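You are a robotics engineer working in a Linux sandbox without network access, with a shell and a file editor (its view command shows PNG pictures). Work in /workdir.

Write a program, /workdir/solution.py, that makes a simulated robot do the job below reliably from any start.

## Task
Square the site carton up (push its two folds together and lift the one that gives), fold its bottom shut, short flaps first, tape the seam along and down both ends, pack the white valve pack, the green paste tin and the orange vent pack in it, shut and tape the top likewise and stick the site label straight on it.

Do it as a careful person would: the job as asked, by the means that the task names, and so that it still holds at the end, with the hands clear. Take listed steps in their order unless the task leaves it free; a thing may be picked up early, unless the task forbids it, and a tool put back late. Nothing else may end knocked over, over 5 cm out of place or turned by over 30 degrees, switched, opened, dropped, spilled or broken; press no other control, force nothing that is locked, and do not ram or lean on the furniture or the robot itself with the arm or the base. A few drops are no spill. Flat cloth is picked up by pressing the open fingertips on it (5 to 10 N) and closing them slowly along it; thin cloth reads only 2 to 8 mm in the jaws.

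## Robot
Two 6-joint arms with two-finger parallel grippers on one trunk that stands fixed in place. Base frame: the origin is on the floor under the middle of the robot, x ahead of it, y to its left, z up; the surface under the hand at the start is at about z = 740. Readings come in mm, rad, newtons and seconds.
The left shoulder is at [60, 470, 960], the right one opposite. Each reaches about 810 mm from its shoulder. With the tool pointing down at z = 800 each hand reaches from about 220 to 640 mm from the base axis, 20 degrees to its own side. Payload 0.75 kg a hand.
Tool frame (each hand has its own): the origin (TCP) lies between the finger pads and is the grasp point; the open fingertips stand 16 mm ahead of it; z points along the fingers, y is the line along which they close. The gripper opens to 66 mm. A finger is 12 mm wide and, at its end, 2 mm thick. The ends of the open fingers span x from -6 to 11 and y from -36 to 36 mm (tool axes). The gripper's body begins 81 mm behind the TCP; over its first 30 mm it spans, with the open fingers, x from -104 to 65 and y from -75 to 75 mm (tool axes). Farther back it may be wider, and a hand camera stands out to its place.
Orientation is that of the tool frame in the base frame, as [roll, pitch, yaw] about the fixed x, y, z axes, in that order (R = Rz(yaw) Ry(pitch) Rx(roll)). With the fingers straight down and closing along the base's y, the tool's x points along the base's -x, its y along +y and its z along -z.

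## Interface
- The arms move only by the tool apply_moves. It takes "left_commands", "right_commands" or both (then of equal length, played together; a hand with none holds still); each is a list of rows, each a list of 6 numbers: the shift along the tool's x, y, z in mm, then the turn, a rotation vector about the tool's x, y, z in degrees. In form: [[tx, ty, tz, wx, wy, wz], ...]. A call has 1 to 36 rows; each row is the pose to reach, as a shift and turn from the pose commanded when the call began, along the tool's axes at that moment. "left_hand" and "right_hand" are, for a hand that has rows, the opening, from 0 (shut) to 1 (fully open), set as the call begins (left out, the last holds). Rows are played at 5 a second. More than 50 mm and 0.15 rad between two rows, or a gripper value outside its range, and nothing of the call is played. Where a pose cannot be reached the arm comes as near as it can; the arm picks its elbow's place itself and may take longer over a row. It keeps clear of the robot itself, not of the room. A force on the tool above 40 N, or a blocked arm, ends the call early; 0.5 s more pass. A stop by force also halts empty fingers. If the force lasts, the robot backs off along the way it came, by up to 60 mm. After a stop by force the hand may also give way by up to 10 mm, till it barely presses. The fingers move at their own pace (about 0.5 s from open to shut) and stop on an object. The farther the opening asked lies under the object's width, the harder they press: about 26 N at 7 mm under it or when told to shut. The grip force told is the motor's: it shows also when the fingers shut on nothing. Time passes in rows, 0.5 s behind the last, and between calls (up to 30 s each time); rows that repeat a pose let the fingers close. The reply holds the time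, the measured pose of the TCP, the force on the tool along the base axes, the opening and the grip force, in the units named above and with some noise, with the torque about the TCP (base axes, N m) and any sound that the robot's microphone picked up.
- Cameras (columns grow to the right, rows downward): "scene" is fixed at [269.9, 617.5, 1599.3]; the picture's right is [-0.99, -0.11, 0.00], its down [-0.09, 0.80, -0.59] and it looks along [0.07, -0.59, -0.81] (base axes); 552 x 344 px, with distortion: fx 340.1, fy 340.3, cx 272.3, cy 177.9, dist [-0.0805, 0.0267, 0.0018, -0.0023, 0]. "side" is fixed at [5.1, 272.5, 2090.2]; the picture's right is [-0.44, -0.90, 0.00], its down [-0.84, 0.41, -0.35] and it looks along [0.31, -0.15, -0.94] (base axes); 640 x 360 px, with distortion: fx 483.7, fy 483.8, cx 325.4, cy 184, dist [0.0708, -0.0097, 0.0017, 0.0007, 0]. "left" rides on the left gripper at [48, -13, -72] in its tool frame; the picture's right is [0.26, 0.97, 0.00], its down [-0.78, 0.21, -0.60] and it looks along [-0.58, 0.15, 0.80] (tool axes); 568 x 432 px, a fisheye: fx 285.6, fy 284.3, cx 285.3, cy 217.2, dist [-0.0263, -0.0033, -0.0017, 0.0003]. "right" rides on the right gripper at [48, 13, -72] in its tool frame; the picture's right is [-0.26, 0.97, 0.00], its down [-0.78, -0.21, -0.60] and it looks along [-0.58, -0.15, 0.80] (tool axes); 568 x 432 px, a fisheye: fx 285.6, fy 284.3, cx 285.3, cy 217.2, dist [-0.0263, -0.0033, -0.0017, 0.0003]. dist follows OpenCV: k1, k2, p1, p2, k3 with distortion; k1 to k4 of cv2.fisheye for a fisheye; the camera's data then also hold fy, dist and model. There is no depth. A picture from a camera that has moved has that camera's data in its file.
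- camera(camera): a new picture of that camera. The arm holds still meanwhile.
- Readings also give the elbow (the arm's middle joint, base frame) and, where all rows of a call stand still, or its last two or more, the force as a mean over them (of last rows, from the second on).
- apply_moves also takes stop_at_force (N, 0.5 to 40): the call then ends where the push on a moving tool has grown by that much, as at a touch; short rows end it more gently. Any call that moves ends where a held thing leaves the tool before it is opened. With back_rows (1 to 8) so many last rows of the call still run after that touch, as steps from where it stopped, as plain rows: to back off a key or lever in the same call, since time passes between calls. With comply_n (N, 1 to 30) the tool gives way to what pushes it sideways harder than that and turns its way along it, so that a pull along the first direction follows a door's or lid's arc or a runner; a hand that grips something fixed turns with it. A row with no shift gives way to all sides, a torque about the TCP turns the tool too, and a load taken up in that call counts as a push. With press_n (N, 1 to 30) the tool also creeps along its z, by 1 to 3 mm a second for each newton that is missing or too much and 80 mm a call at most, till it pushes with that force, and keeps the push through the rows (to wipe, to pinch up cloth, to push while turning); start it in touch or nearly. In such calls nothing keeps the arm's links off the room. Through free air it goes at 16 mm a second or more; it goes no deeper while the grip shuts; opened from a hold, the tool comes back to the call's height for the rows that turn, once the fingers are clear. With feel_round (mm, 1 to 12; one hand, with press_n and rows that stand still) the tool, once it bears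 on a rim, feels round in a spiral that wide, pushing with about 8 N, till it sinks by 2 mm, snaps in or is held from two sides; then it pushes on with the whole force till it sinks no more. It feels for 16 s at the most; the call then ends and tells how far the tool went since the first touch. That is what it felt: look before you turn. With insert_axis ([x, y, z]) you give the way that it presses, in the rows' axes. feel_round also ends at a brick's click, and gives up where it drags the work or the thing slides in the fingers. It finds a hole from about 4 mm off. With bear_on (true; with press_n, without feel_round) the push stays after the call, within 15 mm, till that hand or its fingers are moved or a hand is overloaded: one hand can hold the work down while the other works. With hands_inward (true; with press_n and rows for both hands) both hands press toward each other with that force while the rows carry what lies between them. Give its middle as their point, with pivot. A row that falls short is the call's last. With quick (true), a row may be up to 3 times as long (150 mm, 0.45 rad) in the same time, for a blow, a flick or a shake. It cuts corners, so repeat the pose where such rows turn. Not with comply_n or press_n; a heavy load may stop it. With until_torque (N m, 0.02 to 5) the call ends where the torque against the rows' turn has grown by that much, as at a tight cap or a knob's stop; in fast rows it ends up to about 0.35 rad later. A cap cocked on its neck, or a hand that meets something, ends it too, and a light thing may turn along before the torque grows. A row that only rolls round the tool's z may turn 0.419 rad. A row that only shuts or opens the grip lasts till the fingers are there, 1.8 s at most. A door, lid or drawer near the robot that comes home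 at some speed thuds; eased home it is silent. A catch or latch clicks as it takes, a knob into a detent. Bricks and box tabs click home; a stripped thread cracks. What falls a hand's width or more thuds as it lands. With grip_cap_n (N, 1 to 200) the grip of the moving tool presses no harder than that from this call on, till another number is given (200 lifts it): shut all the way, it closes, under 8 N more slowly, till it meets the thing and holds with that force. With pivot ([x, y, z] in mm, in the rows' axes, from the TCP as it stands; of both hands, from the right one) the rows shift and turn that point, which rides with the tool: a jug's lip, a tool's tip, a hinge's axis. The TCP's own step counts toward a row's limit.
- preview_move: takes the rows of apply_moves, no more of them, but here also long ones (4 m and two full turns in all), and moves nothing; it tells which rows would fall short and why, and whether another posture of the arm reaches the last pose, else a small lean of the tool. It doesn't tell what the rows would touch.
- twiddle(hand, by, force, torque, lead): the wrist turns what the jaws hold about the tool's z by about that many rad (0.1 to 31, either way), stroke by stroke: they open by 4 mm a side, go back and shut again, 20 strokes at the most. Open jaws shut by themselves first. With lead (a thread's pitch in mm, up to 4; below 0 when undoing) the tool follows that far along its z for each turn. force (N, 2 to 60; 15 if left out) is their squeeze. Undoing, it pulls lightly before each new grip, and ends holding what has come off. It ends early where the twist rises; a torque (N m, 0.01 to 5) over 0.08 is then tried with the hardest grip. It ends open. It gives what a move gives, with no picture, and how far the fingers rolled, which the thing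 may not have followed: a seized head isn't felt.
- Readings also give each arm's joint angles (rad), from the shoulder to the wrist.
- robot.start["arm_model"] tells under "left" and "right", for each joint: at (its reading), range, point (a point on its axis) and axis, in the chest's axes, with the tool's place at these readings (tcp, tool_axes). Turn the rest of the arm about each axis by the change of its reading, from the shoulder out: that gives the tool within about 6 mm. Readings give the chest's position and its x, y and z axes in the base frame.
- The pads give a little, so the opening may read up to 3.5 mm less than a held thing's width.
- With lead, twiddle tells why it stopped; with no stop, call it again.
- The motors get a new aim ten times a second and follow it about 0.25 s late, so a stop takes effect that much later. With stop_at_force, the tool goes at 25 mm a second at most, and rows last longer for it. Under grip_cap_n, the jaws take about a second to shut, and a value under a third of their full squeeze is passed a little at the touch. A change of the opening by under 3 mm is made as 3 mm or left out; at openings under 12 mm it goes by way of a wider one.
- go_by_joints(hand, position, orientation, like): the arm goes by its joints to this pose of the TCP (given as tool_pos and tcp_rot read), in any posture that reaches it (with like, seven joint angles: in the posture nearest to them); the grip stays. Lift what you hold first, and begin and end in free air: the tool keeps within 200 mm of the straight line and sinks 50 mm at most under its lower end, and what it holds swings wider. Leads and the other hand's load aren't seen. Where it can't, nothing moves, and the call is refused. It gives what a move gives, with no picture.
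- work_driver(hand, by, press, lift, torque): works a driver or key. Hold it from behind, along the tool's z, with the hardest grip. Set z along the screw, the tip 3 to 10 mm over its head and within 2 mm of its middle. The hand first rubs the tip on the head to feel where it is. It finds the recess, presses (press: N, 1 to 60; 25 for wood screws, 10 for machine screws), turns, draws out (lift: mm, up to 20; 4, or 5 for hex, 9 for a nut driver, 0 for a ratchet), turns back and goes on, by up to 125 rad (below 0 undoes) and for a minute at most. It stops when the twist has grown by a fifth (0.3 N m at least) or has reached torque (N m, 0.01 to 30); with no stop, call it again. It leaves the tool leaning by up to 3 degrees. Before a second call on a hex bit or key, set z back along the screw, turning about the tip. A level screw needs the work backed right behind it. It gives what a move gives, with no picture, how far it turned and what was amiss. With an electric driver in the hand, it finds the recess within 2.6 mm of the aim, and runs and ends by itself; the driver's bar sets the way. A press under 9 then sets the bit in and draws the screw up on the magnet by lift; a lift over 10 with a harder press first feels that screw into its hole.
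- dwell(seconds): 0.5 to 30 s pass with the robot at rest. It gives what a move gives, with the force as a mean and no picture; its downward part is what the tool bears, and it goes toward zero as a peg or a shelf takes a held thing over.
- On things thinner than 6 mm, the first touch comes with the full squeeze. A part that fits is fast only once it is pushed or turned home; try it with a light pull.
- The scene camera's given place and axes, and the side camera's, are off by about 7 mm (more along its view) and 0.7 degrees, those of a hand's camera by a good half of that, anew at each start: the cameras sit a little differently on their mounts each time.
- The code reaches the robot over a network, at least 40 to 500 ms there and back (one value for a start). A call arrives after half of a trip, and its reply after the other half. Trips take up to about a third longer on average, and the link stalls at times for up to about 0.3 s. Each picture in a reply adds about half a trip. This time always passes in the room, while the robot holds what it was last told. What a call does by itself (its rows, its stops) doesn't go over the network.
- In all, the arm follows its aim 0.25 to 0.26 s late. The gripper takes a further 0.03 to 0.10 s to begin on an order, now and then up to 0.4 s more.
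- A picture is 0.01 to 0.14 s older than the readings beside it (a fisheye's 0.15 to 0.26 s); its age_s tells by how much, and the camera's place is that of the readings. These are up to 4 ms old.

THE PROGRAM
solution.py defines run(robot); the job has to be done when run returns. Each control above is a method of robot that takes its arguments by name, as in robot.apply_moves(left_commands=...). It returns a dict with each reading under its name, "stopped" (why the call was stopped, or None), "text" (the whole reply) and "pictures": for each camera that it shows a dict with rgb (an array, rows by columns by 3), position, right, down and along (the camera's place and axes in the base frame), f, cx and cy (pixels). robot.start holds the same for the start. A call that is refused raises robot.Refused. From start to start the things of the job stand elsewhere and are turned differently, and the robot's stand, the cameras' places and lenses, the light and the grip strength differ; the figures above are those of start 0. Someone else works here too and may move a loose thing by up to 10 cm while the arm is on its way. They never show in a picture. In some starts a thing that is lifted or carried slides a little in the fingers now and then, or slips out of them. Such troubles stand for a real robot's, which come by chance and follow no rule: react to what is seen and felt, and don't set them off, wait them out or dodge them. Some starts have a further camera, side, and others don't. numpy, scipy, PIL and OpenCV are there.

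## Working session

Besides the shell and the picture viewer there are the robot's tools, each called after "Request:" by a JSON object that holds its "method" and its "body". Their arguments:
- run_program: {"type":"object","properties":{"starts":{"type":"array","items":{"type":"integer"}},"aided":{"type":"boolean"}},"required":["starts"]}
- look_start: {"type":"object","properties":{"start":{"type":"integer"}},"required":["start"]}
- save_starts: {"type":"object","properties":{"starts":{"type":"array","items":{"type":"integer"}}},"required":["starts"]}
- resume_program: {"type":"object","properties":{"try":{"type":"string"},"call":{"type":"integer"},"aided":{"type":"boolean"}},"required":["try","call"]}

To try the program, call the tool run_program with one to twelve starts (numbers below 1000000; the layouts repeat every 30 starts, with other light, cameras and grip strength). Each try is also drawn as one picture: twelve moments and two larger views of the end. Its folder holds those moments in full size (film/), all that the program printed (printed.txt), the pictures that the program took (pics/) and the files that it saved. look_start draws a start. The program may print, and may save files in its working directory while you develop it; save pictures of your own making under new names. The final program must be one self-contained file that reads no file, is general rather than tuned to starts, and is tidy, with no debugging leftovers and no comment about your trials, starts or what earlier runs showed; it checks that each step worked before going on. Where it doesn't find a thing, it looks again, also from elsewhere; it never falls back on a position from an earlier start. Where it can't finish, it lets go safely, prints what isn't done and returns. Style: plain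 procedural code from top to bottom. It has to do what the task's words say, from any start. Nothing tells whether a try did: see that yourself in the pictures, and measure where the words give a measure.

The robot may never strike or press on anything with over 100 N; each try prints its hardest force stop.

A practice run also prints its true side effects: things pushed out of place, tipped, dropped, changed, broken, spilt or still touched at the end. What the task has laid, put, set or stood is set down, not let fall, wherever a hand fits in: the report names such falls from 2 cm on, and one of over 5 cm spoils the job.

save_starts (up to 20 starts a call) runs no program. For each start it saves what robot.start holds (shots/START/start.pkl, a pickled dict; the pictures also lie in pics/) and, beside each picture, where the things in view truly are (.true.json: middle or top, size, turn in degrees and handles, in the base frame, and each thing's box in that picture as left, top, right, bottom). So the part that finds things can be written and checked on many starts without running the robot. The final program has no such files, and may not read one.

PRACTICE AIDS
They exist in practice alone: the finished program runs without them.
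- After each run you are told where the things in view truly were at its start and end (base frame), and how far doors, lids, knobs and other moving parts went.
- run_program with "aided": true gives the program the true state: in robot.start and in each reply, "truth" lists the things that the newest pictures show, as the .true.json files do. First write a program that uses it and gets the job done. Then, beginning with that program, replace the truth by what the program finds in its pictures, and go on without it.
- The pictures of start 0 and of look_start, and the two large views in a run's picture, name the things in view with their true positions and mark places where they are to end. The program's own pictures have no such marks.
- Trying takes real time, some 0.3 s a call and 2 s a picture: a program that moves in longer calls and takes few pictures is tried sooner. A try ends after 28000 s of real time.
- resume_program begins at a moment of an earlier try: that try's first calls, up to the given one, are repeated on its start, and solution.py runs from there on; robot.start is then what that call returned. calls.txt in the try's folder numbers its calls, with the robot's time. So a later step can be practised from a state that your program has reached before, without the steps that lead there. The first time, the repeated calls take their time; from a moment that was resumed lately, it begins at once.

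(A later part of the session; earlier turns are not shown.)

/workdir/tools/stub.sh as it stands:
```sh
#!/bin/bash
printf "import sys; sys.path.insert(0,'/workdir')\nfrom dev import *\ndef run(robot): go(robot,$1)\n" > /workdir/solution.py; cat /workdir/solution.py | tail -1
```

```bash
cd /workdir; cat src/a_core.py
```

```text
import re
from itertools import product

import numpy as np
import cv2
from scipy.optimize import least_squares
from scipy.spatial.transform import Rotation

X, Y, Z = np.eye(3)
BENCH = 740.0
L, R = "left", "right"
SIDE = {L: -1, R: 1}
TIP = np.array([3.0, 0, 16])  # the middle between the fingertips, in the tool frame
S = {}  # what the program knows: readings, calibration, the things on the bench


class Trouble(Exception):
    """A step did not work and cannot be made good."""


# ---------------------------------------------------------------- geometry

def unit(v):
    v = np.asarray(v, float)
    return v / np.linalg.norm(v)


def pose(p, rotation=None):
    T = np.eye(4)
    T[:3, 3] = p
    if rotation is not None:
        T[:3, :3] = rotation
    return T


def inv(T):
    return pose(-T[:3, :3].T @ T[:3, 3], T[:3, :3].T)


def at(T, points):
    return np.asarray(points, float) @ T[:3, :3].T + T[:3, 3]


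def turn(degrees):
    return Rotation.from_rotvec(np.radians(np.asarray(degrees, float))).as_matrix()


def angles(rotation):
    return np.degrees(Rotation.from_matrix(rotation).as_rotvec())


def rot_z(a):
    c, s = np.cos(a), np.sin(a)
    return np.array([[c, -s, 0], [s, c, 0], [0, 0, 1.0]])


def rot_y(a):
    c, s = np.cos(a), np.sin(a)
    return np.array([[c, 0, s], [0, 1.0, 0], [-s, 0, c]])


def rot_x(a):
    c, s = np.cos(a), np.sin(a)
    return np.array([[1.0, 0, 0], [0, c, -s], [0, s, c]])


def sind(a):
    return np.sin(np.radians(a))


def cosd(a):
    return np.cos(np.radians(a))


def wrap(a, period=360.0):
    return (a + period / 2) % period - period / 2


def placed(x, y, yaw, z=BENCH):
    return pose([x, y, z], rot_z(np.radians(yaw)))


def yaw_of(T):
    return np.degrees(np.arctan2(T[1, 0], T[0, 0]))


def axes(z, x=None, y=None):
    """The orientation that points along z, with its x (or y) as near to the given one as can be."""
    z = unit(z)
    if x is None:
        x = np.cross(y, z)
    x = unit(x - z * np.dot(x, z))
    return np.column_stack([x, np.cross(z, x), z])


def spun(degrees):
    return pose(np.zeros(3), turn(degrees))


def shifted(T, d):
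    return pose(T[:3, 3] + d, T[:3, :3])


def turned(T, point, degrees):
    return pose(point, turn(degrees)) @ shifted(T, -np.asarray(point, float))


def tip_at(point, rotation):
    """The tool pose that has the fingertips at a point."""
    return pose(np.asarray(point, float) - rotation @ TIP, rotation)


def gap(A, B):
    """Shift (mm) and turn (degrees) from pose A to pose B, in base axes."""
    return np.r_[B[:3, 3] - A[:3, 3], angles(B[:3, :3] @ A[:3, :3].T)]


def between(A, B, t):
    d = gap(A, B) * t
    return pose(A[:3, 3] + d[:3], turn(d[3:]) @ A[:3, :3])


# ---------------------------------------------------------------- the arms

LOW = np.array([-3.054, -1.815, 0.035, -3.054, 0.0, -3.054])
HIGH = np.array([3.054, 1.2217, 3.1067, 3.054, 2.199, 3.054])
SOFTNESS = np.radians([0.8, 0.165, 0.13, 0.8, 0.48, 0.9])  # per N m
FRICTION = np.radians([0.13, 0.66, 0.42, 0.16, 0.2, 0.17])
PARKED = np.radians([-12.0, -14.0, 98.0, 0.0, 92.0, 0.0])
SHOULDER = {hand: pose([60, -470 * s, 960]) for hand, s in SIDE.items()}


def links(hand, q):
    """Frames of the upper arm, the forearm, the wrist and the tool."""
    s = SIDE[hand]
    upper = S["shoulder"][hand] @ pose(np.zeros(3), rot_z(s * q[0]) @ rot_y(q[1]))
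    fore = upper @ pose([60, 0, 300], rot_y(q[2]))
    wrist = fore @ pose([0, 0, 300], rot_z(s * q[3]) @ rot_y(q[4]))
    return upper, fore, wrist, wrist @ pose([0, 0, 200], rot_z(s * q[5]))


def forward(hand, q):
    return links(hand, q)[3]


def inverse(hand, T):
    """Joint angles for a tool pose, with the wrist bent forward; None where the arm is too short."""
    s, T = SIDE[hand], inv(S["shoulder"][hand]) @ T
    w = T[:3, 3] - 200 * T[:3, 2]
    out, upper = np.hypot(w[0], w[1]), np.hypot(60, 300)
    c = (w @ w - upper ** 2 - 300 ** 2) / (600 * upper)
    if abs(c) > 1:
        return None
    bend, crank = np.arccos(c), np.arctan2(60, 300)
    waist = np.arctan2(w[1], w[0])
    shoulder = np.arctan2(out, w[2]) - np.arctan2(300 * np.sin(bend), upper + 300 * np.cos(bend)) - crank
    M = (rot_z(waist) @ rot_y(shoulder + bend + crank)).T @ T[:3, :3]
    return np.array([s * waist, shoulder, bend + crank, s * np.arctan2(M[1, 2], M[0, 2]),
                     np.arccos(np.clip(M[2, 2], -1, 1)), s * np.arctan2(M[2, 1], -M[2, 0])])


def to_motors(hand, q):
    """The tool pose that the robot itself reckons for some joint readings."""
    return SHOULDER[hand] @ inv(S["shoulder"][hand]) @ forward(hand, q)


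def from_motors(hand, T):
    return inverse(hand, S["shoulder"][hand] @ inv(SHOULDER[hand]) @ T)


def leeway(q):
    """Degrees left to the nearest joint limit, the stretched elbow or the stretched wrist."""
    if q is None:
        return -90.0
    return np.degrees(min((q - LOW).min(), (HIGH - q).min(), (q[2] - 0.4) / 2))


def sag(hand, q, push=np.zeros(3)):
    """How far the joints give under the arm's weight, its load and a push (N) that it exerts."""
    s = SIDE[hand]
    upper, fore, wrist, tool = links(hand, q)
    axis = np.array([s * Z, upper[:3, 1], fore[:3, 1], s * fore[:3, 2], wrist[:3, 1], s * wrist[:3, 2]])
    lever = np.zeros((6, 3))
    lever[:2] += 5.9 * upper[:3, 2] + upper[:3, 0]
    lever[:3] += 3.3 * fore[:3, 2]
    lever += 0.65 * wrist[:3, 2] - 0.1 * tool[:3, 0]
    weight, centre = S["load"][hand]
    origin = np.array([upper[:3, 3]] * 2 + [fore[:3, 3]] + [wrist[:3, 3]] * 3)
    lever += weight * (at(tool, centre) - origin) / 1000
    torque = np.cross(lever, -Z) - np.cross(at(tool, S["point"][hand]) - origin, push) / 1000
    return SOFTNESS * (torque * axis).sum(1)


def strength(hand, T, way):
    """The hardest push (N) one way at a pose, before the arm takes itself for blocked."""
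    q = inverse(hand, T)
    return 0.0 if q is None else 0.112 / np.abs(sag(hand, q, way) - sag(hand, q)).max()


def read_pose(reply, hand):
    return pose(reply[hand + "_tool_pos"], Rotation.from_euler("xyz", reply[hand + "_tcp_rot"]).as_matrix())


def joints(hand):
    """The true joint angles, from the last reading."""
    return S["read"][hand] + S["offset"][hand]


def tool(hand):
    return forward(hand, joints(hand))


def opening(hand):
    return S["reply"][hand + "_grip_width"]


def force(hand):
    return np.array(S["reply"][hand + "_force"], float)


def take_readings(reply):
    S["reply"] = {k: v for k, v in reply.items() if k != "pictures"}
    for hand in SIDE:
        told = np.array(reply[hand + "_joint angles"])[[0, 1, 3, 4, 5, 6]]
        fine = from_motors(hand, read_pose(reply, hand))
        S["read"][hand] = fine if fine is not None and np.abs(fine - told).max() < 0.02 else told


def trust_reading(hand):
    """In free air the reading shows where the motors are aimed."""
    q = S["read"][hand]
    S["command"][hand] = to_motors(hand, q - sag(hand, q) + FRICTION * S["drag"][hand])
    S["aim"][hand], S["push"][hand] = joints(hand), np.zeros(3)


def commands(hand, path, push):
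    """Motor poses that bring the true tool along a path of joint angles, against sag and friction."""
    out, drag = [], S["drag"][hand]
    before = S["aim"][hand] - sag(hand, S["aim"][hand], S["push"][hand])
    for q, now in zip(path, np.linspace(S["push"][hand], push, len(path) + 1)[1:]):
        strained = q - sag(hand, q, now)
        drag = np.clip(drag + (strained - before) / 0.002, -1, 1)
        before = strained
        out.append((to_motors(hand, strained - S["offset"][hand] + FRICTION * drag), drag, q, now))
    return out


def play(paths, grip=None, push=None, **options):
    """Play joint paths of equal length, a row a point.

    The hands named in push bear on something, with a force that changes steadily to the one given."""
    push = push or {}
    paths = {**{hand: [S["aim"][hand]] * len(next(iter(paths.values()))) for hand in push}, **paths}
    steps = {hand: commands(hand, path, push.get(hand, np.zeros(3))) for hand, path in paths.items()}
    first = {hand: S["command"][hand] for hand in paths}
    rows = {hand: [] for hand in paths}
    for k in range(len(next(iter(steps.values())))):
        hops = [gap(first[hand], steps[hand][k][0]) for hand in paths]
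        parts = int(max(max(np.linalg.norm(d[:3]) / 48, np.linalg.norm(d[3:]) / 8.3) for d in hops)) + 1
        for hand in paths:
            T, *rest = steps[hand][k]
            rows[hand] += [(between(first[hand], T, (i + 1) / parts), *rest) for i in range(parts)]
            first[hand] = T
    total = len(rows[hand])
    size = -(-total // -(-total // 36))
    for k in range(0, total, size):
        call = dict(options)
        for hand in paths:
            moves = [inv(S["command"][hand]) @ T for T, *_ in rows[hand][k:k + size]]
            call[hand + "_commands"] = [np.r_[M[:3, 3], angles(M[:3, :3])].round(3).tolist() for M in moves]
            if grip and hand in grip and k == 0:
                call[hand + "_hand"] = float(np.clip(grip[hand] / 66, 0, 1))
        reply = S["robot"].apply_moves(**call)
        take_readings(reply)
        stopped = reply["stopped"] or ""
        for hand in paths:
            S["command"][hand], S["drag"][hand], S["aim"][hand], S["push"][hand] = rows[hand][k:k + size][-1]
            if stopped or hand not in push:
                trust_reading(hand)
        if "now the measured" in stopped:
            S["command"] = {hand: read_pose(reply, hand) for hand in SIDE}
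        if "held thing left" in stopped and all(S["held"][hand] is None for hand in SIDE if f"{hand} hand" in stopped):
            done = min(k + int(re.search(r"row (\d+)", stopped)[1]), total) - 1
            rest = {hand: [q for _, _, q, _ in rows[hand][done:]] if hand in paths
                    else [S["aim"][hand]] * (total - done) for hand in SIDE}
            play(rest, push={**{h: S["push"][h] for h in SIDE if h not in paths}, **push}, **options)
            return
        if stopped:
            S["push"] = {hand: np.zeros(3) for hand in SIDE}
            raise Trouble(stopped)


def paced(paths, speed):
    """Resample joint paths of equal length to rows at a tool speed (mm/s), easing in and out."""
    cost = 0
    for hand, path in paths.items():
        tools = [forward(hand, q) for q in path]
        hops = np.array([gap(a, b) for a, b in zip(tools, tools[1:])])
        cost = np.maximum(cost, np.maximum.reduce([
            np.linalg.norm(hops[:, :3], axis=1), 5.0 * np.linalg.norm(hops[:, 3:], axis=1),
            170 * np.abs(np.diff(path, axis=0)).max(1)]))
    way = np.r_[0, np.cumsum(cost + 1e-6)]
    count = int(way[-1] / (speed / 5)) + 1
    pace = np.minimum(1.0, 0.4 * np.minimum(np.arange(1, count + 3), np.arange(count + 2, 0, -1)))
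    if way[-1] < 8:
        pace = np.ones(1)
    marks = np.cumsum(pace) / pace.sum() * way[-1]
    return {hand: np.column_stack([np.interp(marks, way, column) for column in np.array(path).T])
            for hand, path in paths.items()}


def reached(hand, T):
    """Joint angles for a pose. If it is just out of reach, the tool leans a little about the point it works with."""
    q, point = inverse(hand, T), at(T, S["point"][hand])
    for lean in (1, 2, 3, 4.5, 6, 8, 10):
        if leeway(q) < 0:
            leaning = [turned(T, point, lean * unit(axis)) for axis in product((-1, 0, 1), repeat=3) if any(axis)]
            q = max((inverse(hand, W) for W in leaning), key=leeway)
    if leeway(q) < 0:
        raise Trouble(f"the {hand} arm cannot reach along its way")
    return q


def solved(hand, poses):
    return np.array([reached(hand, T) for T in poses])


def follow(ways, speed=150, **options):
    """Lead the tools through lists of poses of equal length, in straight lines."""
    paths = {}
    for hand, way in ways.items():
        way = [forward(hand, S["aim"][hand])] + list(way)
        parts = max(1, 12 // (len(way) - 1))
        paths[hand] = solved(hand, way[:1] + [between(a, b, (i + 1) / parts)
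                                              for a, b in zip(way, way[1:]) for i in range(parts)])
    play(paced(paths, speed), **options)


def swing(goals, speed=200, **options):
    """Go to joint angles on a straight line of the joints."""
    play(paced({hand: np.linspace(S["aim"][hand], q, 16) for hand, q in goals.items()}, speed), **options)


def settle(hand, T, within=1.5):
    """Take out what the soft joints have left over at a pose in free air."""
    for _ in range(3):
        short = gap(tool(hand), T)[:3]
        if np.linalg.norm(short) < within:
            return
        trust_reading(hand)
        play({hand: [reached(hand, T)]})
        if gap(tool(hand), T)[:3] @ unit(short) > 8:
            raise Trouble(f"something is in the {hand} hand's way")


def bear(push, rows=4):
    """Change the force with which the hands push where they stand."""
    play({hand: [S["aim"][hand]] * rows for hand in push}, push=push)


def set_grip(hand, width, rows=3, **options):
    """Work the fingers while the arm stands still."""
    reply = S["robot"].apply_moves(**{hand + "_commands": [[0.0] * 6] * rows,
                                      hand + "_hand": float(np.clip(width / 66, 0, 1))}, **options)
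    take_readings(reply)
    return opening(hand)


def carry(hand, balls=None, weight=0.0, centre=TIP, point=TIP):
    """Note what a hand holds, in its tool frame: its shape, its weight (N) and centre, and the point it pushes with."""
    S["held"][hand], S["load"][hand], S["point"][hand] = balls, (weight, centre), point


def begin(robot):
    S.update(robot=robot, shoulder=dict(SHOULDER), mishaps=0, doubts=[], parts=dict(THINGS), fallen=set(), packed=set())
    S.update({name: {} for name in ("read", "command", "aim", "push", "offset", "drag", "held", "load", "point",
                                    "mount", "told_mount", "white", "at", "room")})
    take_readings(robot.start)
    for hand in SIDE:
        S["offset"][hand] = S["drag"][hand] = np.zeros(6)
        carry(hand)
        S["mount"][hand] = S["told_mount"][hand] = (
            inv(read_pose(robot.start, hand)) @ told_place(robot.start["pictures"][hand]))
        trust_reading(hand)


# ---------------------------------------------------------------- the cameras

def told_place(picture):
    u, _, v = np.linalg.svd(np.column_stack([picture["right"], picture["down"], picture["along"]]))
    return pose(picture["position"], u @ v)


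def place_of(view):
    """Where the hand camera of a picture truly was."""
    hand = view["name"]
    return forward(hand, view["read"] + S["offset"][hand]) @ S["mount"][hand]


def look(hand):
    """A new picture of a hand's camera, with its true place."""
    take_readings(S["robot"].dwell(seconds=0.5))
    view = dict(S["robot"].camera(camera=hand)["pictures"][hand], name=hand)
    q = from_motors(hand, told_place(view) @ inv(S["told_mount"][hand]))
    view["read"] = q if q is not None and np.abs(q - S["read"][hand]).max() < 0.03 else S["read"][hand]
    view["place"] = place_of(view)
    view["arms"] = np.vstack([arm_balls(arm, joints(arm), laden=False) for arm in SIDE])
    return view


def project(view, points):
    """Pixels of points in the base frame."""
    points = np.asarray(points, float)
    x, y, z = at(inv(view["place"]), points.reshape(-1, 3)).T
    k = view["dist"]
    if view["model"] == "fisheye":
        r = np.hypot(x, y) + 1e-9
        t = np.arctan2(r, z)
        t2 = np.minimum(t * t, 2.5)
        g = t * (1 + t2 * (k[0] + t2 * (k[1] + t2 * (k[2] + t2 * k[3])))) / r
        u, v = x * g, y * g
    else:
        x, y = x / np.maximum(z, 1.0), y / np.maximum(z, 1.0)
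        r2 = np.minimum(x * x + y * y, 1.5)
        g = 1 + r2 * (k[0] + r2 * (k[1] + r2 * k[4]))
        u = x * g + 2 * k[2] * x * y + k[3] * (r2 + 2 * x * x)
        v = y * g + 2 * k[3] * x * y + k[2] * (r2 + 2 * y * y)
    pixels = np.stack([u * view["f"] + view["cx"], v * view["fy"] + view["cy"]], -1)
    return pixels.reshape(points.shape[:-1] + (2,))


def in_picture(view, pixels, rim=4):
    rows, columns = view["rgb"].shape[:2]
    u, v = pixels[..., 0], pixels[..., 1]
    inside = (u > rim) & (v > rim) & (u < columns - 1 - rim) & (v < rows - 1 - rim)
    if view["model"] == "fisheye":
        inside &= np.hypot(u - view["cx"], v - view["cy"]) < 0.98 * view["f"] - rim
    return inside


def grid(corner, right, down, columns, rows):
    return (np.asarray(corner, float) + np.arange(columns)[None, :, None] * np.asarray(right, float)
            + np.arange(rows)[:, None, None] * np.asarray(down, float))


def sampled(view, points, image=None):
    """What a picture shows at an array (rows, columns, 3) of points, and which of them are in it."""
    pixels = project(view, points).astype(np.float32)
    image = view["rgb"] if image is None else image
    return cv2.remap(image, pixels[..., 0], pixels[..., 1], cv2.INTER_LINEAR), in_picture(view, pixels)


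# ---------------------------------------------------------------- calibration

SURVEY = np.radians([[-26, 10, 110, 61, 65, 99], [53, 7, 100, 4, 60, 83], [34, 29, 74, 34, 82, 42],
                     [47, 46, 59, -35, 83, -120], [66, 25, 86, -48, 99, -111], [36, -32, 154, -66, 50, -48],
                     [-57, -23, 141, 54, 66, 8]])


def bench_marks(view):
    """Marks in the grain of the bench: their places on it, their looks and their rays in the camera."""
    eye = view["place"][:3, 3]
    points = grid([230, eye[1] - 450, BENCH], X, Y, 620, 900)
    flat, inside = sampled(view, points)
    inside &= np.linalg.norm(points - eye, axis=2) < 1.9 * (eye[2] - BENCH)
    grey = cv2.GaussianBlur(cv2.cvtColor(flat, cv2.COLOR_RGB2GRAY), (0, 0), 0.8)
    sift = cv2.SIFT_create(contrastThreshold=0.008, edgeThreshold=8)
    found = sift.detect(grey, cv2.erode(inside.astype(np.uint8), np.ones((9, 9))))
    found = sorted({k.pt: k for k in found}.values(), key=lambda k: -k.response)[:1500]
    if len(found) < 12:
        return None
    for k in found:
        k.angle = 0
    found, looks = sift.compute(grey, found)
    places = points[0, 0] + np.array([[*k.pt, 0] for k in found])
    return places, looks, at(inv(view["place"]), places)


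def shared_marks(a, b, reach):
    """Rays to the marks that two pictures have in common."""
    unlike = (a[1] ** 2).sum(1)[:, None] + (b[1] ** 2).sum(1) - 2 * a[1] @ b[1].T
    unlike[np.hypot(a[0][:, :1] - b[0][:, 0], a[0][:, 1:2] - b[0][:, 1]) > reach] = 1e9
    partner, best = unlike.argmin(1), np.partition(unlike, 1, axis=1)
    i = np.flatnonzero((best[:, 0] < 0.7 * best[:, 1]) & (best[:, 0] < 260 ** 2)
                       & (unlike.argmin(0)[partner] == np.arange(len(partner))))
    if len(i) < 12:
        return None
    _, fits = cv2.findHomography(a[0][i, :2], b[0][partner[i], :2], cv2.RANSAC, 1.5)
    if fits is None or fits.sum() < 12:
        return None
    i = i[fits.ravel() > 0]
    return a[2][i], b[2][partner[i]]


def calibrate(views):
    """Find the errors of joints, hand cameras and shoulders that make all pictures of the bench agree."""
    spread = np.tile([1, 0.7, 0.5, 2, 1.5, 2.5, 4, 4, 4, 0.35, 0.35, 0.35, 2, 2.5, 2, 0.3, 0.5, 0.01], 2)

    def adopt(errors):
        for hand, e in zip(SIDE, errors.reshape(2, -1)):
            S["offset"][hand] = np.radians(e[:6])
            S["mount"][hand] = shifted(spun(e[9:12]) @ S["told_mount"][hand], e[6:9])
            S["shoulder"][hand] = SHOULDER[hand] @ pose(e[12:15], turn(e[15:]))
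        for view in views:
            view["place"] = place_of(view)

    def mismatch(errors):
        adopt(errors)
        places = np.array([view["place"] for view in views])
        hits, ranges = [], 0
        for index, ray in ((first, rays_a), (second, rays_b)):
            way = np.einsum("nij,nj->ni", places[index, :3, :3], ray)
            way *= ((BENCH - places[index, 2, 3]) / way[:, 2])[:, None]
            hits.append(places[index, :2, 3] + way[:, :2])
            ranges = ranges + np.linalg.norm(way, axis=1)
        return (hits[0] - hits[1]) * (600 / ranges)[:, None]

    errors = np.zeros(36)
    for reach, scales in ((110, (30, 10, 4, 2, 1)), (6, (1, 0.7, 0.7))):
        marks = [bench_marks(view) for view in views]
        pairs = [(i, j, shared_marks(marks[i], marks[j], reach))
                 for i in range(len(views)) for j in range(i) if marks[i] and marks[j]]
        pairs = [p for p in pairs if p[2]]
        if sum(views[i]["name"] != views[j]["name"] for i, j, _ in pairs) < 2 or len(pairs) < len(views):
            return False
        first, second = (np.concatenate([[p[k]] * len(p[2][0]) for p in pairs]) for k in (0, 1))
        rays_a, rays_b = (np.vstack([p[2][k] for p in pairs]) for k in (0, 1))
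        share = np.concatenate([[min(1.0, 30 / len(p[2][0]))] * len(p[2][0]) for p in pairs])
        for scale in scales:
            for _ in range(2):
                miss = mismatch(errors)
                weight = np.repeat(share / (scale ** 2 + (miss ** 2).sum(1)), 2)
                slope = np.column_stack([(mismatch(errors + d) - miss).ravel() * 1e3 for d in np.eye(36) / 1e3])
                errors = errors - np.linalg.solve(slope.T @ (slope * weight[:, None]) + np.diag(spread ** -2.0),
                                                  slope.T @ (miss.ravel() * weight) + errors / spread ** 2)
        left_over = np.median(np.linalg.norm(mismatch(errors), axis=1))
    for hand in SIDE:
        S["aim"][hand] = joints(hand)
    return left_over < 1.5


def survey():
    """Look the bench over with both hand cameras and calibrate the arms on what they saw."""
    views = []
    swing({hand: PARKED for hand in SIDE})
    for extra in (0.0, 0.12):
        for hand in SIDE:
            for q in SURVEY:
                swing({hand: q - [extra, 0, extra / 2, 0, 0, 2 * extra]})
                views.append(look(hand))
            swing({hand: PARKED})
        if calibrate(views):
            return views
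    raise Trouble("the arms could not be calibrated on the bench")
```

```bash
cd /workdir; bash tools/stub.sh "0,12,retry=True"; cat tools/tr.py | head -30
```

```text
def run(robot): go(robot,0,12,retry=True)
"""tr.py TRY name first last: the truth of a thing over some calls"""
import sys,pickle
tr,name,a,b=sys.argv[1:5]
for c in range(int(a),int(b)+1):
    k,r=pickle.load(open(f'/workdir/runs/{tr}/replies/{c}.pkl','rb'))
    if k=='camera':
        for t in r.get('truth') or []:
            if name in t['name']: print(c,t['name'],t['centre'],t['yaw'],'tilt',t.get('tilt'))
```

Request:
{"method": "run_program", "body": {"starts": [119,117,91], "aided": true}}

```text
start 119: the program ran to its end; ended at 1798 s after 879 calls; force stops 0; side effects: none; picture: runs/100_start119/film.png
truly, at the start (base frame, mm): site carton middle [327.0, -116.0, 742.0], turned -74.0 degrees; white valve pack middle [396.0, 170.0, 759.0], turned -94.0 degrees; site carton inside top [284.0, -128.0, 818.0], turned -74.0 degrees; green paste tin middle [536.0, 275.0, 758.0], turned 162.0 degrees; orange vent pack middle [300.0, 186.0, 756.0], turned 26.0 degrees; site label middle [482.0, 143.0, 815.0], turned -84.0 degrees; label feeder middle [508.0, 145.0, 777.0], turned -84.0 degrees; site carton left top flap middle [400.0, -60.0, 748.0], turned to 0.0 degrees (shut 90.0, open 0.0); site carton left wall middle [318.0, -83.0, 748.0], turned to 2.0 degrees (shut 90.0, open 0.0); site carton left bottom flap middle [236.0, -105.0, 748.0], turned to 0.0 degrees (shut 90.0, open 0.0); site carton front bottom flap middle [242.0, -140.0, 742.0], turned to 0.0 degrees (shut 90.0, open 0.0); site carton back wall middle [368.0, -261.0, 751.0], turned to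 178.0 degrees (shut 90.0, open 0.0); site carton front top flap middle [413.0, -93.0, 742.0], turned to 0.0 degrees (shut 90.0, open 0.0); site carton back bottom flap middle [282.0, -285.0, 751.0], turned to 0.0 degrees (shut 90.0, open 0.0); site carton back top flap middle [453.0, -237.0, 751.0], turned to 0.0 degrees (shut 90.0, open 0.0); site carton right wall middle [377.0, -295.0, 744.0], turned to 2.0 degrees (shut 90.0, open 0.0)
truly, at the end (base frame, mm): site carton middle [468.0, -99.0, 792.0], turned -42.0 degrees; white valve pack middle [374.0, -102.0, 766.0], turned 52.0 degrees; site carton inside top [416.0, -156.0, 748.0], turned -42.0 degrees; orange vent pack middle [431.0, -136.0, 759.0], turned 48.0 degrees; site label middle [433.0, -128.0, 845.0], turned -132.0 degrees; site carton left top flap middle [360.0, -106.0, 839.0], turned to 90.0 degrees (shut 90.0, open 0.0); site carton back top flap middle [389.0, -183.0, 843.0], turned to 90.2 degrees (shut 90.0, open 0.0); site carton front top flap middle [442.0, -127.0, 843.0], turned to 90.3 degrees (shut 90.0, open 0.0); site carton left wall middle [332.0, -80.0, 792.0], turned to 90.9 degrees (shut 90.0, open 0.0); site carton right top flap middle [471.0, -204.0, 839.0], turned to 90.0 degrees (shut 90.0, open 0.0); site carton back wall middle [363.0, -211.0, 792.0], turned to 89.1 degrees (shut 90.0, open 0.0); site carton left bottom flap middle [360.0, -106.0, 745.0], turned to 89.7 degrees (shut 90.0, open 0.0); site carton right wall middle [498.0, -230.0, 792.0], turned to 90.9 degrees (shut 90.0, open 0.0); site carton back bottom flap middle [389.0, -183.0, 742.0], turned to 90.0 degrees (shut 90.0, open 0.0); site carton front bottom flap middle [442.0, -127.0, 742.0],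 turned to 90.0 degrees (shut 90.0, open 0.0); label feeder middle [508.0, 145.0, 777.0], turned -84.0 degrees
truly, parts that move: site carton left top flap turns from 90 (shut) to 0 (open) degrees: 0 at the start, 0 to 125.9 on the way, 90 at the end; site carton left wall turns from 90 (shut) to 0 (open) degrees: 2 at the start, 2 to 135 on the way, 90.9 at the end; site carton left bottom flap turns from 90 (shut) to 0 (open) degrees: 0 at the start, 0 to 130.4 on the way, 89.7 at the end; site carton front bottom flap turns from 90 (shut) to 0 (open) degrees: 0 at the start, -6.2 to 90.3 on the way, 90 at the end; site carton back wall turns from 90 (shut) to 0 (open) degrees: 178 at the start, 45 to 178 on the way, 89.1 at the end; site carton front top flap turns from 90 (shut) to 0 (open) degrees: 0 at the start, 0 to 90.3 on the way, 90.3 at the end; site carton back bottom flap turns from 90 (shut) to 0 (open) degrees: 0 at the start, -0.1 to 90.3 on the way, 90 at the end; site carton back top flap turns from 90 (shut) to 0 (open) degrees: 0 at the start, -1.6 to 90.3 on the way, 90.2 at the end

start 117: the program ran to its end; ended at 1811 s after 832 calls; force stops 0; side effects: none; picture: runs/100_start117/film.png
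truly, at the start (base frame, mm): site carton middle [462.0, -136.0, 742.0], turned -61.0 degrees; white valve pack middle [450.0, 245.0, 759.0], turned 143.0 degrees; site carton inside top [423.0, -157.0, 818.0], turned -61.0 degrees; green paste tin middle [616.0, 226.0, 758.0], turned -71.0 degrees; orange vent pack middle [448.0, 97.0, 756.0], turned -103.0 degrees; site label middle [595.0, 98.0, 815.0], turned -97.0 degrees; site carton left bottom flap middle [371.0, -146.0, 748.0], turned to 0.0 degrees (shut 90.0, open 0.0); site carton front bottom flap middle [385.0, -178.0, 742.0], turned to 0.0 degrees (shut 90.0, open 0.0); site carton left wall middle [446.0, -105.0, 748.0], turned to 2.0 degrees (shut 90.0, open 0.0); site carton left top flap middle [520.0, -64.0, 748.0], turned to 0.0 degrees (shut 90.0, open 0.0); site carton back bottom flap middle [457.0, -310.0, 751.0], turned to 0.0 degrees (shut 90.0, open 0.0); site carton front top flap middle [540.0, -93.0, 742.0], turned to 0.0 degrees (shut 90.0, open 0.0); site carton back wall middle [535.0, -267.0, 751.0], turned to 178.0 degrees (shut 90.0, open 0.0); site carton back top flap middle [612.0, -224.0, 751.0], turned to 0.0 degrees (shut 90.0, open 0.0)
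truly, at the end (base frame, mm): site carton middle [474.0, -92.0, 792.0], turned -40.0 degrees; white valve pack middle [380.0, -98.0, 766.0], turned 51.0 degrees; site carton inside top [425.0, -151.0, 748.0], turned -40.0 degrees; green paste tin middle [497.0, -170.0, 765.0], turned -42.0 degrees; orange vent pack middle [440.0, -128.0, 759.0], turned -129.0 degrees; site label middle [441.0, -122.0, 845.0], turned -130.0 degrees; site carton left top flap middle [366.0, -102.0, 839.0], turned to 90.0 degrees (shut 90.0, open 0.0); site carton back top flap middle [396.0, -177.0, 843.0], turned to 90.1 degrees (shut 90.0, open 0.0); site carton front top flap middle [450.0, -121.0, 843.0], turned to 90.3 degrees (shut 90.0, open 0.0); site carton left wall middle [338.0, -77.0, 792.0], turned to 91.8 degrees (shut 90.0, open 0.0); site carton right top flap middle [480.0, -196.0, 839.0], turned to 90.0 degrees (shut 90.0, open 0.0); site carton back wall middle [371.0, -206.0, 792.0], turned to 88.2 degrees (shut 90.0, open 0.0); site carton left bottom flap middle [366.0, -102.0, 745.0], turned to 89.7 degrees (shut 90.0, open 0.0); site carton right wall middle [508.0, -222.0, 792.0], turned to 91.8 degrees (shut 90.0, open 0.0); site carton back bottom flap middle [396.0, -177.0, 742.0], turned to 90.0 degrees (shut 90.0, open 0.0); site carton front bottom flap middle [450.0, -121.0, 742.0], turned to 90.0 degrees (shut 90.0, open 0.0)
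truly, parts that move: site carton left bottom flap turns from 90 (shut) to 0 (open) degrees: 0 at the start, -0.3 to 135.8 on the way, 89.7 at the end; site carton front bottom flap turns from 90 (shut) to 0 (open) degrees: 0 at the start, -5.8 to 90.3 on the way, 90 at the end; site carton left wall turns from 90 (shut) to 0 (open) degrees: 2 at the start, 2 to 135 on the way, 91.8 at the end; site carton left top flap turns from 90 (shut) to 0 (open) degrees: 0 at the start, 0 to 129.7 on the way, 90 at the end; site carton back bottom flap turns from 90 (shut) to 0 (open) degrees: 0 at the start, -0.7 to 90.3 on the way, 90 at the end; site carton front top flap turns from 90 (shut) to 0 (open) degrees: 0 at the start, -0.5 to 90.3 on the way, 90.3 at the end; site carton back wall turns from 90 (shut) to 0 (open) degrees: 178 at the start, 45 to 178 on the way, 88.2 at the end; site carton back top flap turns from 90 (shut) to 0 (open) degrees: 0 at the start, -1.7 to 90.3 on the way, 90.1 at the end

start 91: the program ran to its end; ended at 1677 s after 844 calls; force stops 0; side effects: none; picture: runs/100_start91/film.png
truly, at the start (base frame, mm): site carton middle [291.0, -157.0, 742.0], turned -75.0 degrees; white valve pack middle [283.0, 148.0, 759.0], turned -95.0 degrees; site carton inside top [248.0, -169.0, 818.0], turned -75.0 degrees; green paste tin middle [378.0, 182.0, 758.0], turned 69.0 degrees; orange vent pack middle [307.0, 46.0, 756.0], turned -37.0 degrees; site label middle [499.0, 118.0, 815.0], turned -79.0 degrees; label feeder middle [524.0, 123.0, 777.0], turned -79.0 degrees; site carton left wall middle [282.0, -123.0, 748.0], turned to 2.0 degrees (shut 90.0, open 0.0); site carton left top flap middle [364.0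, -101.0, 748.0], turned to 0.0 degrees (shut 90.0, open 0.0); site carton front top flap middle [377.0, -134.0, 742.0], turned to 0.0 degrees (shut 90.0, open 0.0); site carton left bottom flap middle [200.0, -145.0, 748.0], turned to 0.0 degrees (shut 90.0, open 0.0); site carton front bottom flap middle [205.0, -180.0, 742.0], turned to 0.0 degrees (shut 90.0, open 0.0); site carton back wall middle [329.0, -302.0, 751.0], turned to 178.0 degrees (shut 90.0, open 0.0); site carton back top flap middle [415.0, -279.0, 751.0], turned to 0.0 degrees (shut 90.0, open 0.0); site carton back bottom flap middle [244.0, -325.0, 751.0], turned to 0.0 degrees (shut 90.0, open 0.0)
truly, at the end (base frame, mm): site carton middle [459.0, -103.0, 792.0], turned -42.0 degrees; white valve pack middle [365.0, -112.0, 766.0], turned -131.0 degrees; site carton inside top [408.0, -160.0, 748.0], turned -42.0 degrees; green paste tin middle [480.0, -181.0, 765.0], turned 55.0 degrees; orange vent pack middle [423.0, -142.0, 759.0], turned 48.0 degrees; site label middle [431.0, -134.0, 845.0], turned -132.0 degrees; site carton left top flap middle [353.0, -110.0, 839.0], turned to 90.0 degrees (shut 90.0, open 0.0); site carton back top flap middle [382.0, -188.0, 843.0], turned to 90.1 degrees (shut 90.0, open 0.0); site carton front top flap middle [434.0, -131.0, 843.0], turned to 90.3 degrees (shut 90.0, open 0.0); site carton left wall middle [325.0, -84.0, 792.0], turned to 90.1 degrees (shut 90.0, open 0.0); site carton right top flap middle [462.0, -209.0, 839.0], turned to 90.0 degrees (shut 90.0, open 0.0); site carton back wall middle [356.0, -216.0, 792.0], turned to 89.9 degrees (shut 90.0, open 0.0); site carton left bottom flap middle [353.0, -110.0, 745.0], turned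 to 89.7 degrees (shut 90.0, open 0.0); site carton front bottom flap middle [434.0, -131.0, 742.0], turned to 90.0 degrees (shut 90.0, open 0.0); site carton right wall middle [491.0, -235.0, 792.0], turned to 90.1 degrees (shut 90.0, open 0.0); site carton back bottom flap middle [382.0, -188.0, 742.0], turned to 90.0 degrees (shut 90.0, open 0.0)
truly, parts that move: site carton left wall turns from 90 (shut) to 0 (open) degrees: 2 at the start, 2 to 135 on the way, 90.1 at the end; site carton left top flap turns from 90 (shut) to 0 (open) degrees: 0 at the start, -0.1 to 127.2 on the way, 90 at the end; site carton front top flap turns from 90 (shut) to 0 (open) degrees: 0 at the start, -2.3 to 90.3 on the way, 90.3 at the end; site carton left bottom flap turns from 90 (shut) to 0 (open) degrees: 0 at the start, 0 to 137.9 on the way, 89.7 at the end; site carton front bottom flap turns from 90 (shut) to 0 (open) degrees: 0 at the start, -4.1 to 90.3 on the way, 90 at the end; site carton back wall turns from 90 (shut) to 0 (open) degrees: 178 at the start, 45 to 178 on the way, 89.9 at the end; site carton back top flap turns from 90 (shut) to 0 (open) degrees: 0 at the start, -2.7 to 90.3 on the way, 90.1 at the end; site carton back bottom flap turns from 90 (shut) to 0 (open) degrees: 0 at the start, -0.4 to 90.3 on the way, 90 at the end
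```

```bash
cd /workdir; for s in 119 117 91; do echo == $s; grep -n -i "mishap\|stopped\| AT " runs/100_start$s/log.txt; done; sed -n '/== 7 /,/== 9 /p' runs/100_start119/log.txt | cut -c1-220
```

```text
== 119
8:  79   [stopped: stopped in row 9 (right hand): the held thing left the tool; the commanded pose is now the lay_gun/travel ]
9:  79 Mishap: stopped in row 9 (right hand): the held thing left the tool; the commanded pose is now the measured one
10:  79    AT travel:169 < lay_gun:350 < make_room:163 < prepare_squaring:49 < attempt:86
25: 195   [stopped: stopped in row 4 (right hand): the held thing left the tool; the commanded pose is now the square_up/fold_over ]
== 117
7:  64 Mishap: the vent pack was not caught squarely
8:  64    AT take_good:48 < move_good:98 < make_room:153 < prepare_squaring:49 < attempt:86
== 91
17: 148   [stopped: stopped in row 6 (right hand): the held thing left the tool; the commanded pose is now the square_up/fold_over ]
 423 == 7 pack the valve pack t=886
 429 place_carton share 0.89 K [ 396. -126.  792.] -114 err [ 0.8 -0.6  0.4] [ 0.1  0.1 -0.1] upper [-2.  1. -0.  1.] true [ 0.  1. -0.  1.] shear -0/1
 446 place_carton share 0.84 K [ 476. -272.  792.] -54 err [ 1.8 -1.5  0.7] [ 0.   0.  -0.1] upper [-0.  2.  1. -0.] true [-0.  1. -0.  0.] shear -0/1
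 452 pack valve pack True [410. 198.] 80 err [-0.7 -1.2] 0.8
 455 take_good valve pack True [410. 196.] 80 err [-0.5  0.5] 0.4
 473 pack valve pack True [343. 101.] 24 err [-0.2 -0.9] 0.6
 476 take_good valve pack True [344. 102.] 24 err [-0.9 -1.6] 0.5
 490 CHECKPOINT s119_8 100_start119 490
 490 == 8 pack the paste tin t=1026
 496 place_carton share 0.83 K [ 477. -272.  792.] -54 err [ 1.6 -1.5  0.8] [-0.  -0.  -0.2] upper [-1.  2.  1.  0.] true [-0.  1. -0.  0.] shear -0/1
 502 pack paste tin True [542. 273.] 0 err [ 0.7 -0.4] -18.4
 505 take_good paste tin True [544. 273.] 0 err [-0.6 -0.1] -18.4
 525 pack paste tin True [362. 121.] 0 err [-0.3 -1.1] 7.6
 528 take_good paste tin True [364. 123.] 0 err [-2.  -2.9] 7.6
 544 CHECKPOINT s119_9 100_start119 544
 544 == 9 pack the vent pack t=1144
```

```bash
cd /workdir; python3 - <<'EOF'
import glob,os
d='runs/099_start119'
pics=sorted(os.path.basename(p) for p in glob.glob(d+'/pics/*.png') if not os.path.basename(p).startswith('000'))
L=[l.split() for l in open(d+'/calls.txt')]
k=0
for l in L:
    s=' '.join(l)
    if l[-1]=='camera': s+=' '+pics[k]; k+=1
    if 385<int(l[0])<470: print(s,end=' | ')
EOF
ls runs/099_start119/film
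```

```text
386 823.8 s dwell | 387 823.9 s camera 433_right.png | 388 827.8 s apply_moves | 389 828.9 s dwell | 390 829.0 s camera 436_left.png | 391 832.6 s apply_moves | 392 833.7 s dwell | 393 833.8 s camera 439_right.png | 394 837.2 s apply_moves | 395 838.3 s dwell | 396 838.4 s camera 442_left.png | 397 841.0 s apply_moves | 398 844.2 s apply_moves | 399 845.8 s apply_moves | 400 850.5 s apply_moves | 401 854.5 s apply_moves | 402 860.4 s apply_moves | 403 862.1 s apply_moves | 404 863.7 s apply_moves | 405 865.2 s apply_moves | 406 867.2 s apply_moves | 407 868.1 s apply_moves | 408 871.2 s apply_moves | 409 872.3 s dwell | 410 872.4 s camera 457_left.png | 411 875.8 s apply_moves | 412 880.0 s apply_moves | 413 881.2 s dwell | 414 881.3 s camera 461_right.png | 415 883.7 s apply_moves | 416 884.9 s dwell | 417 885.0 s camera 464_right.png | 418 887.5 s apply_moves | 419 890.8 s apply_moves | 420 892.6 s apply_moves | 421 897.5 s apply_moves | 422 900.4 s apply_moves | 423 903.9 s apply_moves | 424 904.7 s apply_moves | 425 909.1 s apply_moves | 426 911.2 s dwell | 427 912.5 s apply_moves | 428 916.1 s apply_moves | 429 919.5 s apply_moves | 430 923.0 s apply_moves | 431 924.9 s apply_moves | 432 926.7 s apply_moves | 433 928.2 s apply_moves | 434 930.2 s apply_moves | 435 931.1 s apply_moves | 436 931.9 s apply_moves | 437 937.3 s apply_moves | 438 942.0 s apply_moves | 439 943.1 s dwell | 440 943.4 s camera 489_left.png | 441 945.5 s apply_moves | 442 946.7 s dwell | 443 946.8 s camera 492_right.png | 444 951.5 s apply_moves | 445 952.4 s apply_moves | 446 956.0 s apply_moves | 447 957.7 s apply_moves | 448 959.2 s apply_moves | 449 961.0 s apply_moves | 450 962.4 s apply_moves | 451 965.3 s apply_moves | 452 966.2 s apply_moves | 453 967.3 s dwell | 454 967.5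 s camera 503_left.png | 455 970.8 s apply_moves | 456 972.2 s apply_moves | 457 973.3 s dwell | 458 973.5 s camera 507_right.png | 459 977.0 s apply_moves | 460 978.1 s dwell | 461 978.2 s camera 510_left.png | 462 981.4 s apply_moves | 463 984.7 s apply_moves | 464 985.9 s dwell | 465 986.0 s camera 514_right.png | 466 988.4 s apply_moves | 467 989.5 s dwell | 468 989.7 s camera 518_right.png | 469 991.9 s dwell | 00_0s.png
01_51s.png
02_83s.png
03_151s.png
04_217s.png
05_300s.png
06_375s.png
07_520s.png
08_720s.png
09_937s.png
10_1041s.png
11_1168s.png
```

```bash
cd /workdir; cat > solution.py <<'EOF'
def run(robot):
    print(robot.start["text"])
    for c in ("right","scene"):
        r=robot.camera(camera=c)
        for t in r.get("truth") or []:
            if "valve" in t["name"] or t["name"]=="site carton": print(c,t)
EOF
```

```text
(no output)
```

Request:
{"method": "resume_program", "body": {"try": "099_start119", "call": 421, "aided": true}}

```text
start 119: the program ran to its end; ended at 898 s after 2 calls; force stops 0; side effects: site valve is still touched; picture: runs/101_start119/film.png
truly, at the start (base frame, mm): site carton middle [327.0, -116.0, 742.0], turned -74.0 degrees; white valve pack middle [396.0, 170.0, 759.0], turned -94.0 degrees; site carton inside top [284.0, -128.0, 818.0], turned -74.0 degrees; green paste tin middle [536.0, 275.0, 758.0], turned 162.0 degrees; orange vent pack middle [300.0, 186.0, 756.0], turned 26.0 degrees; site label middle [482.0, 143.0, 815.0], turned -84.0 degrees; label feeder middle [508.0, 145.0, 777.0], turned -84.0 degrees; site carton left top flap middle [400.0, -60.0, 748.0], turned to 0.0 degrees (shut 90.0, open 0.0); site carton left wall middle [318.0, -83.0, 748.0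], turned to 2.0 degrees (shut 90.0, open 0.0); site carton left bottom flap middle [236.0, -105.0, 748.0], turned to 0.0 degrees (shut 90.0, open 0.0); site carton front bottom flap middle [242.0, -140.0, 742.0], turned to 0.0 degrees (shut 90.0, open 0.0); site carton back wall middle [368.0, -261.0, 751.0], turned to 178.0 degrees (shut 90.0, open 0.0); site carton front top flap middle [413.0, -93.0, 742.0], turned to 0.0 degrees (shut 90.0, open 0.0); site carton back bottom flap middle [282.0, -285.0, 751.0], turned to 0.0 degrees (shut 90.0, open 0.0); site carton back top flap middle [453.0, -237.0, 751.0], turned to 0.0 degrees (shut 90.0, open 0.0); site carton right wall middle [377.0, -295.0, 744.0], turned to 2.0 degrees (shut 90.0, open 0.0)
truly, at the end (base frame, mm): site carton middle [537.0, -228.0, 792.0], turned -54.0 degrees; white valve pack middle [359.0, -196.0, 999.0], turned -14.0 degrees; site carton inside top [475.0, -273.0, 748.0], turned -54.0 degrees; green paste tin middle [536.0, 275.0, 758.0], turned 162.0 degrees; orange vent pack middle [300.0, 186.0, 756.0], turned 26.0 degrees; site label middle [482.0, 143.0, 815.0], turned -84.0 degrees; site carton left top flap middle [408.0, -182.0, 877.0], turned to -0.0 degrees (shut 90.0, open 0.0); site carton back top flap middle [412.0, -317.0, 881.0], turned to -0.0 degrees (shut 90.0, open 0.0); site carton front top flap middle [536.0, -228.0, 881.0], turned to 1.2 degrees (shut 90.0, open 0.0); site carton left wall middle [408.0, -182.0, 792.0], turned to 90.4 degrees (shut 90.0, open 0.0); site carton back wall middle [412.0, -317.0, 792.0], turned to 89.6 degrees (shut 90.0, open 0.0); site carton right top flap middle [540.0, -363.0, 877.0], turned to 0.0 degrees (shut 90.0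, open 0.0); site carton left bottom flap middle [431.0, -213.0, 746.0], turned to 89.9 degrees (shut 90.0, open 0.0); site carton back bottom flap middle [443.0, -295.0, 742.0], turned to 90.2 degrees (shut 90.0, open 0.0); site carton front bottom flap middle [506.0, -250.0, 742.0], turned to 90.1 degrees (shut 90.0, open 0.0); site carton right wall middle [540.0, -363.0, 792.0], turned to 90.4 degrees (shut 90.0, open 0.0)
truly, parts that move: site carton left top flap turns from 90 (shut) to 0 (open) degrees: 0 at the start, 0 to 0 on the way, -0 at the end; site carton left wall turns from 90 (shut) to 0 (open) degrees: 2 at the start, 2 to 135 on the way, 90.4 at the end; site carton left bottom flap turns from 90 (shut) to 0 (open) degrees: 0 at the start, 0 to 131.8 on the way, 89.9 at the end; site carton front bottom flap turns from 90 (shut) to 0 (open) degrees: 0 at the start, -6.2 to 90.3 on the way, 90.1 at the end; site carton back wall turns from 90 (shut) to 0 (open) degrees: 178 at the start, 45 to 178 on the way, 89.6 at the end; site carton front top flap turns from 90 (shut) to 0 (open) degrees: 0 at the start, 0 to 4.4 on the way, 1.2 at the end; site carton back bottom flap turns from 90 (shut) to 0 (open) degrees: 0 at the start, 0 to 90.3 on the way, 90.2 at the end; site carton back top flap turns from 90 (shut) to 0 (open) degrees: 0 at the start, -1.9 to 5.3 on the way, -0 at the end
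clock: 897.5
left_tool_pos: [338.5, 534.1, 1099.5]
left_tcp_rot: [3.128, 0.029, -2.883]
left_force: [0.8, 0.2, -4.0]
left_moment: [-0.04, -0.24, -0.03]
left_grip_width: 64.5
left_finger_force: 0.1
left_joint angles: [-0.216, -0.255, 0.0, 1.712, -0.016, 1.656, 0.04]
left_elbow: [42.1, 465.8, 1264.9]
right_tool_pos: [375.1, -203.6, 1032.4]
right_tcp_rot: [3.023, -0.016, 3.131]
right_force: [8.1, 5.4, -1.4]
right_moment: [0.04, -0.27, -0.05]
right_grip_width: 47.5
right_finger_force: 9.1
right_joint angles: [0.651, 0.14, 0.0, 1.492, 0.105, 1.45, 0.653]
right_elbow: [139.9, -408.9, 1248.9]
right joints allow a turn about the tool's z of: [2.269, -3.665]
chest position: [-0.1, 0.1, 960.2]
chest axes: [[1.0, 0.0, 0.0], [0.0, 1.0, 0.0], [0.0, 0.0, 1.0]]
right {'name': 'site carton', 'centre': [537.0, -228.0, 792.0], 'size': [220.0, 101.0, 4.0], 'yaw': -54.0, 'tilt': 90, 'foot_top_z': [742.0, 843.0]}
right {'name': 'white valve pack', 'centre': [360.0, -196.0, 999.0], 'size': [95.0, 48.0, 38.0], 'yaw': -14.0, 'tilt': 50, 'foot_top_z': [947.0, 1051.0]}
scene {'name': 'site carton', 'centre': [537.0, -228.0, 792.0], 'size': [220.0, 101.0, 4.0], 'yaw': -54.0, 'tilt': 90, 'foot_top_z': [742.0, 843.0]}
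scene {'name': 'white valve pack', 'centre': [359.0, -196.0, 999.0], 'size': [95.0, 48.0, 38.0], 'yaw': -14.0, 'tilt': 50, 'foot_top_z': [947.0, 1051.0]}
```

```bash
cd /workdir; grep -n "plan_packing" -A22 src/g_plans.py | head -60; grep -n "^LENGTH\|^WIDTH\|^HEIGHT\|^FLAP" src/*.py
```

```text
258:def plan_packing(skip):
259-    """A place for packing, far enough to the right for both hands to reach the bench beside it."""
260-    def rate(K):
261-        return min(clearance(carton(K, lower=SHUT), skip) - 10,
262-                   *(margin(R, stowing(K, name)[0], skip, 50) for name in GOODS))
263-
264-    places = product((-275, -260, -245, -230), max(455, S["edge"] + 130) + np.array([0, 20, -20]), (-55, -65, -45))
265-    return choose(rate, [(placed(x, y, yaw, BENCH + HEIGHT / 2),) for y, x, yaw in places])[1][0]
266-
267-
268-def plan_work(height, skip):
269-    return choose(lambda K: worst((lambda: rate_work(K, skip), lambda: plan_label(K, skip)[0] if height < HEIGHT else 99)),
270-                  work_places(height))[1][0]
src/c_carton.py:5:LENGTH, WIDTH, HEIGHT, BOARD, FLAP = 227.0, 157.0, 105.5, 3.5, 76.0
```

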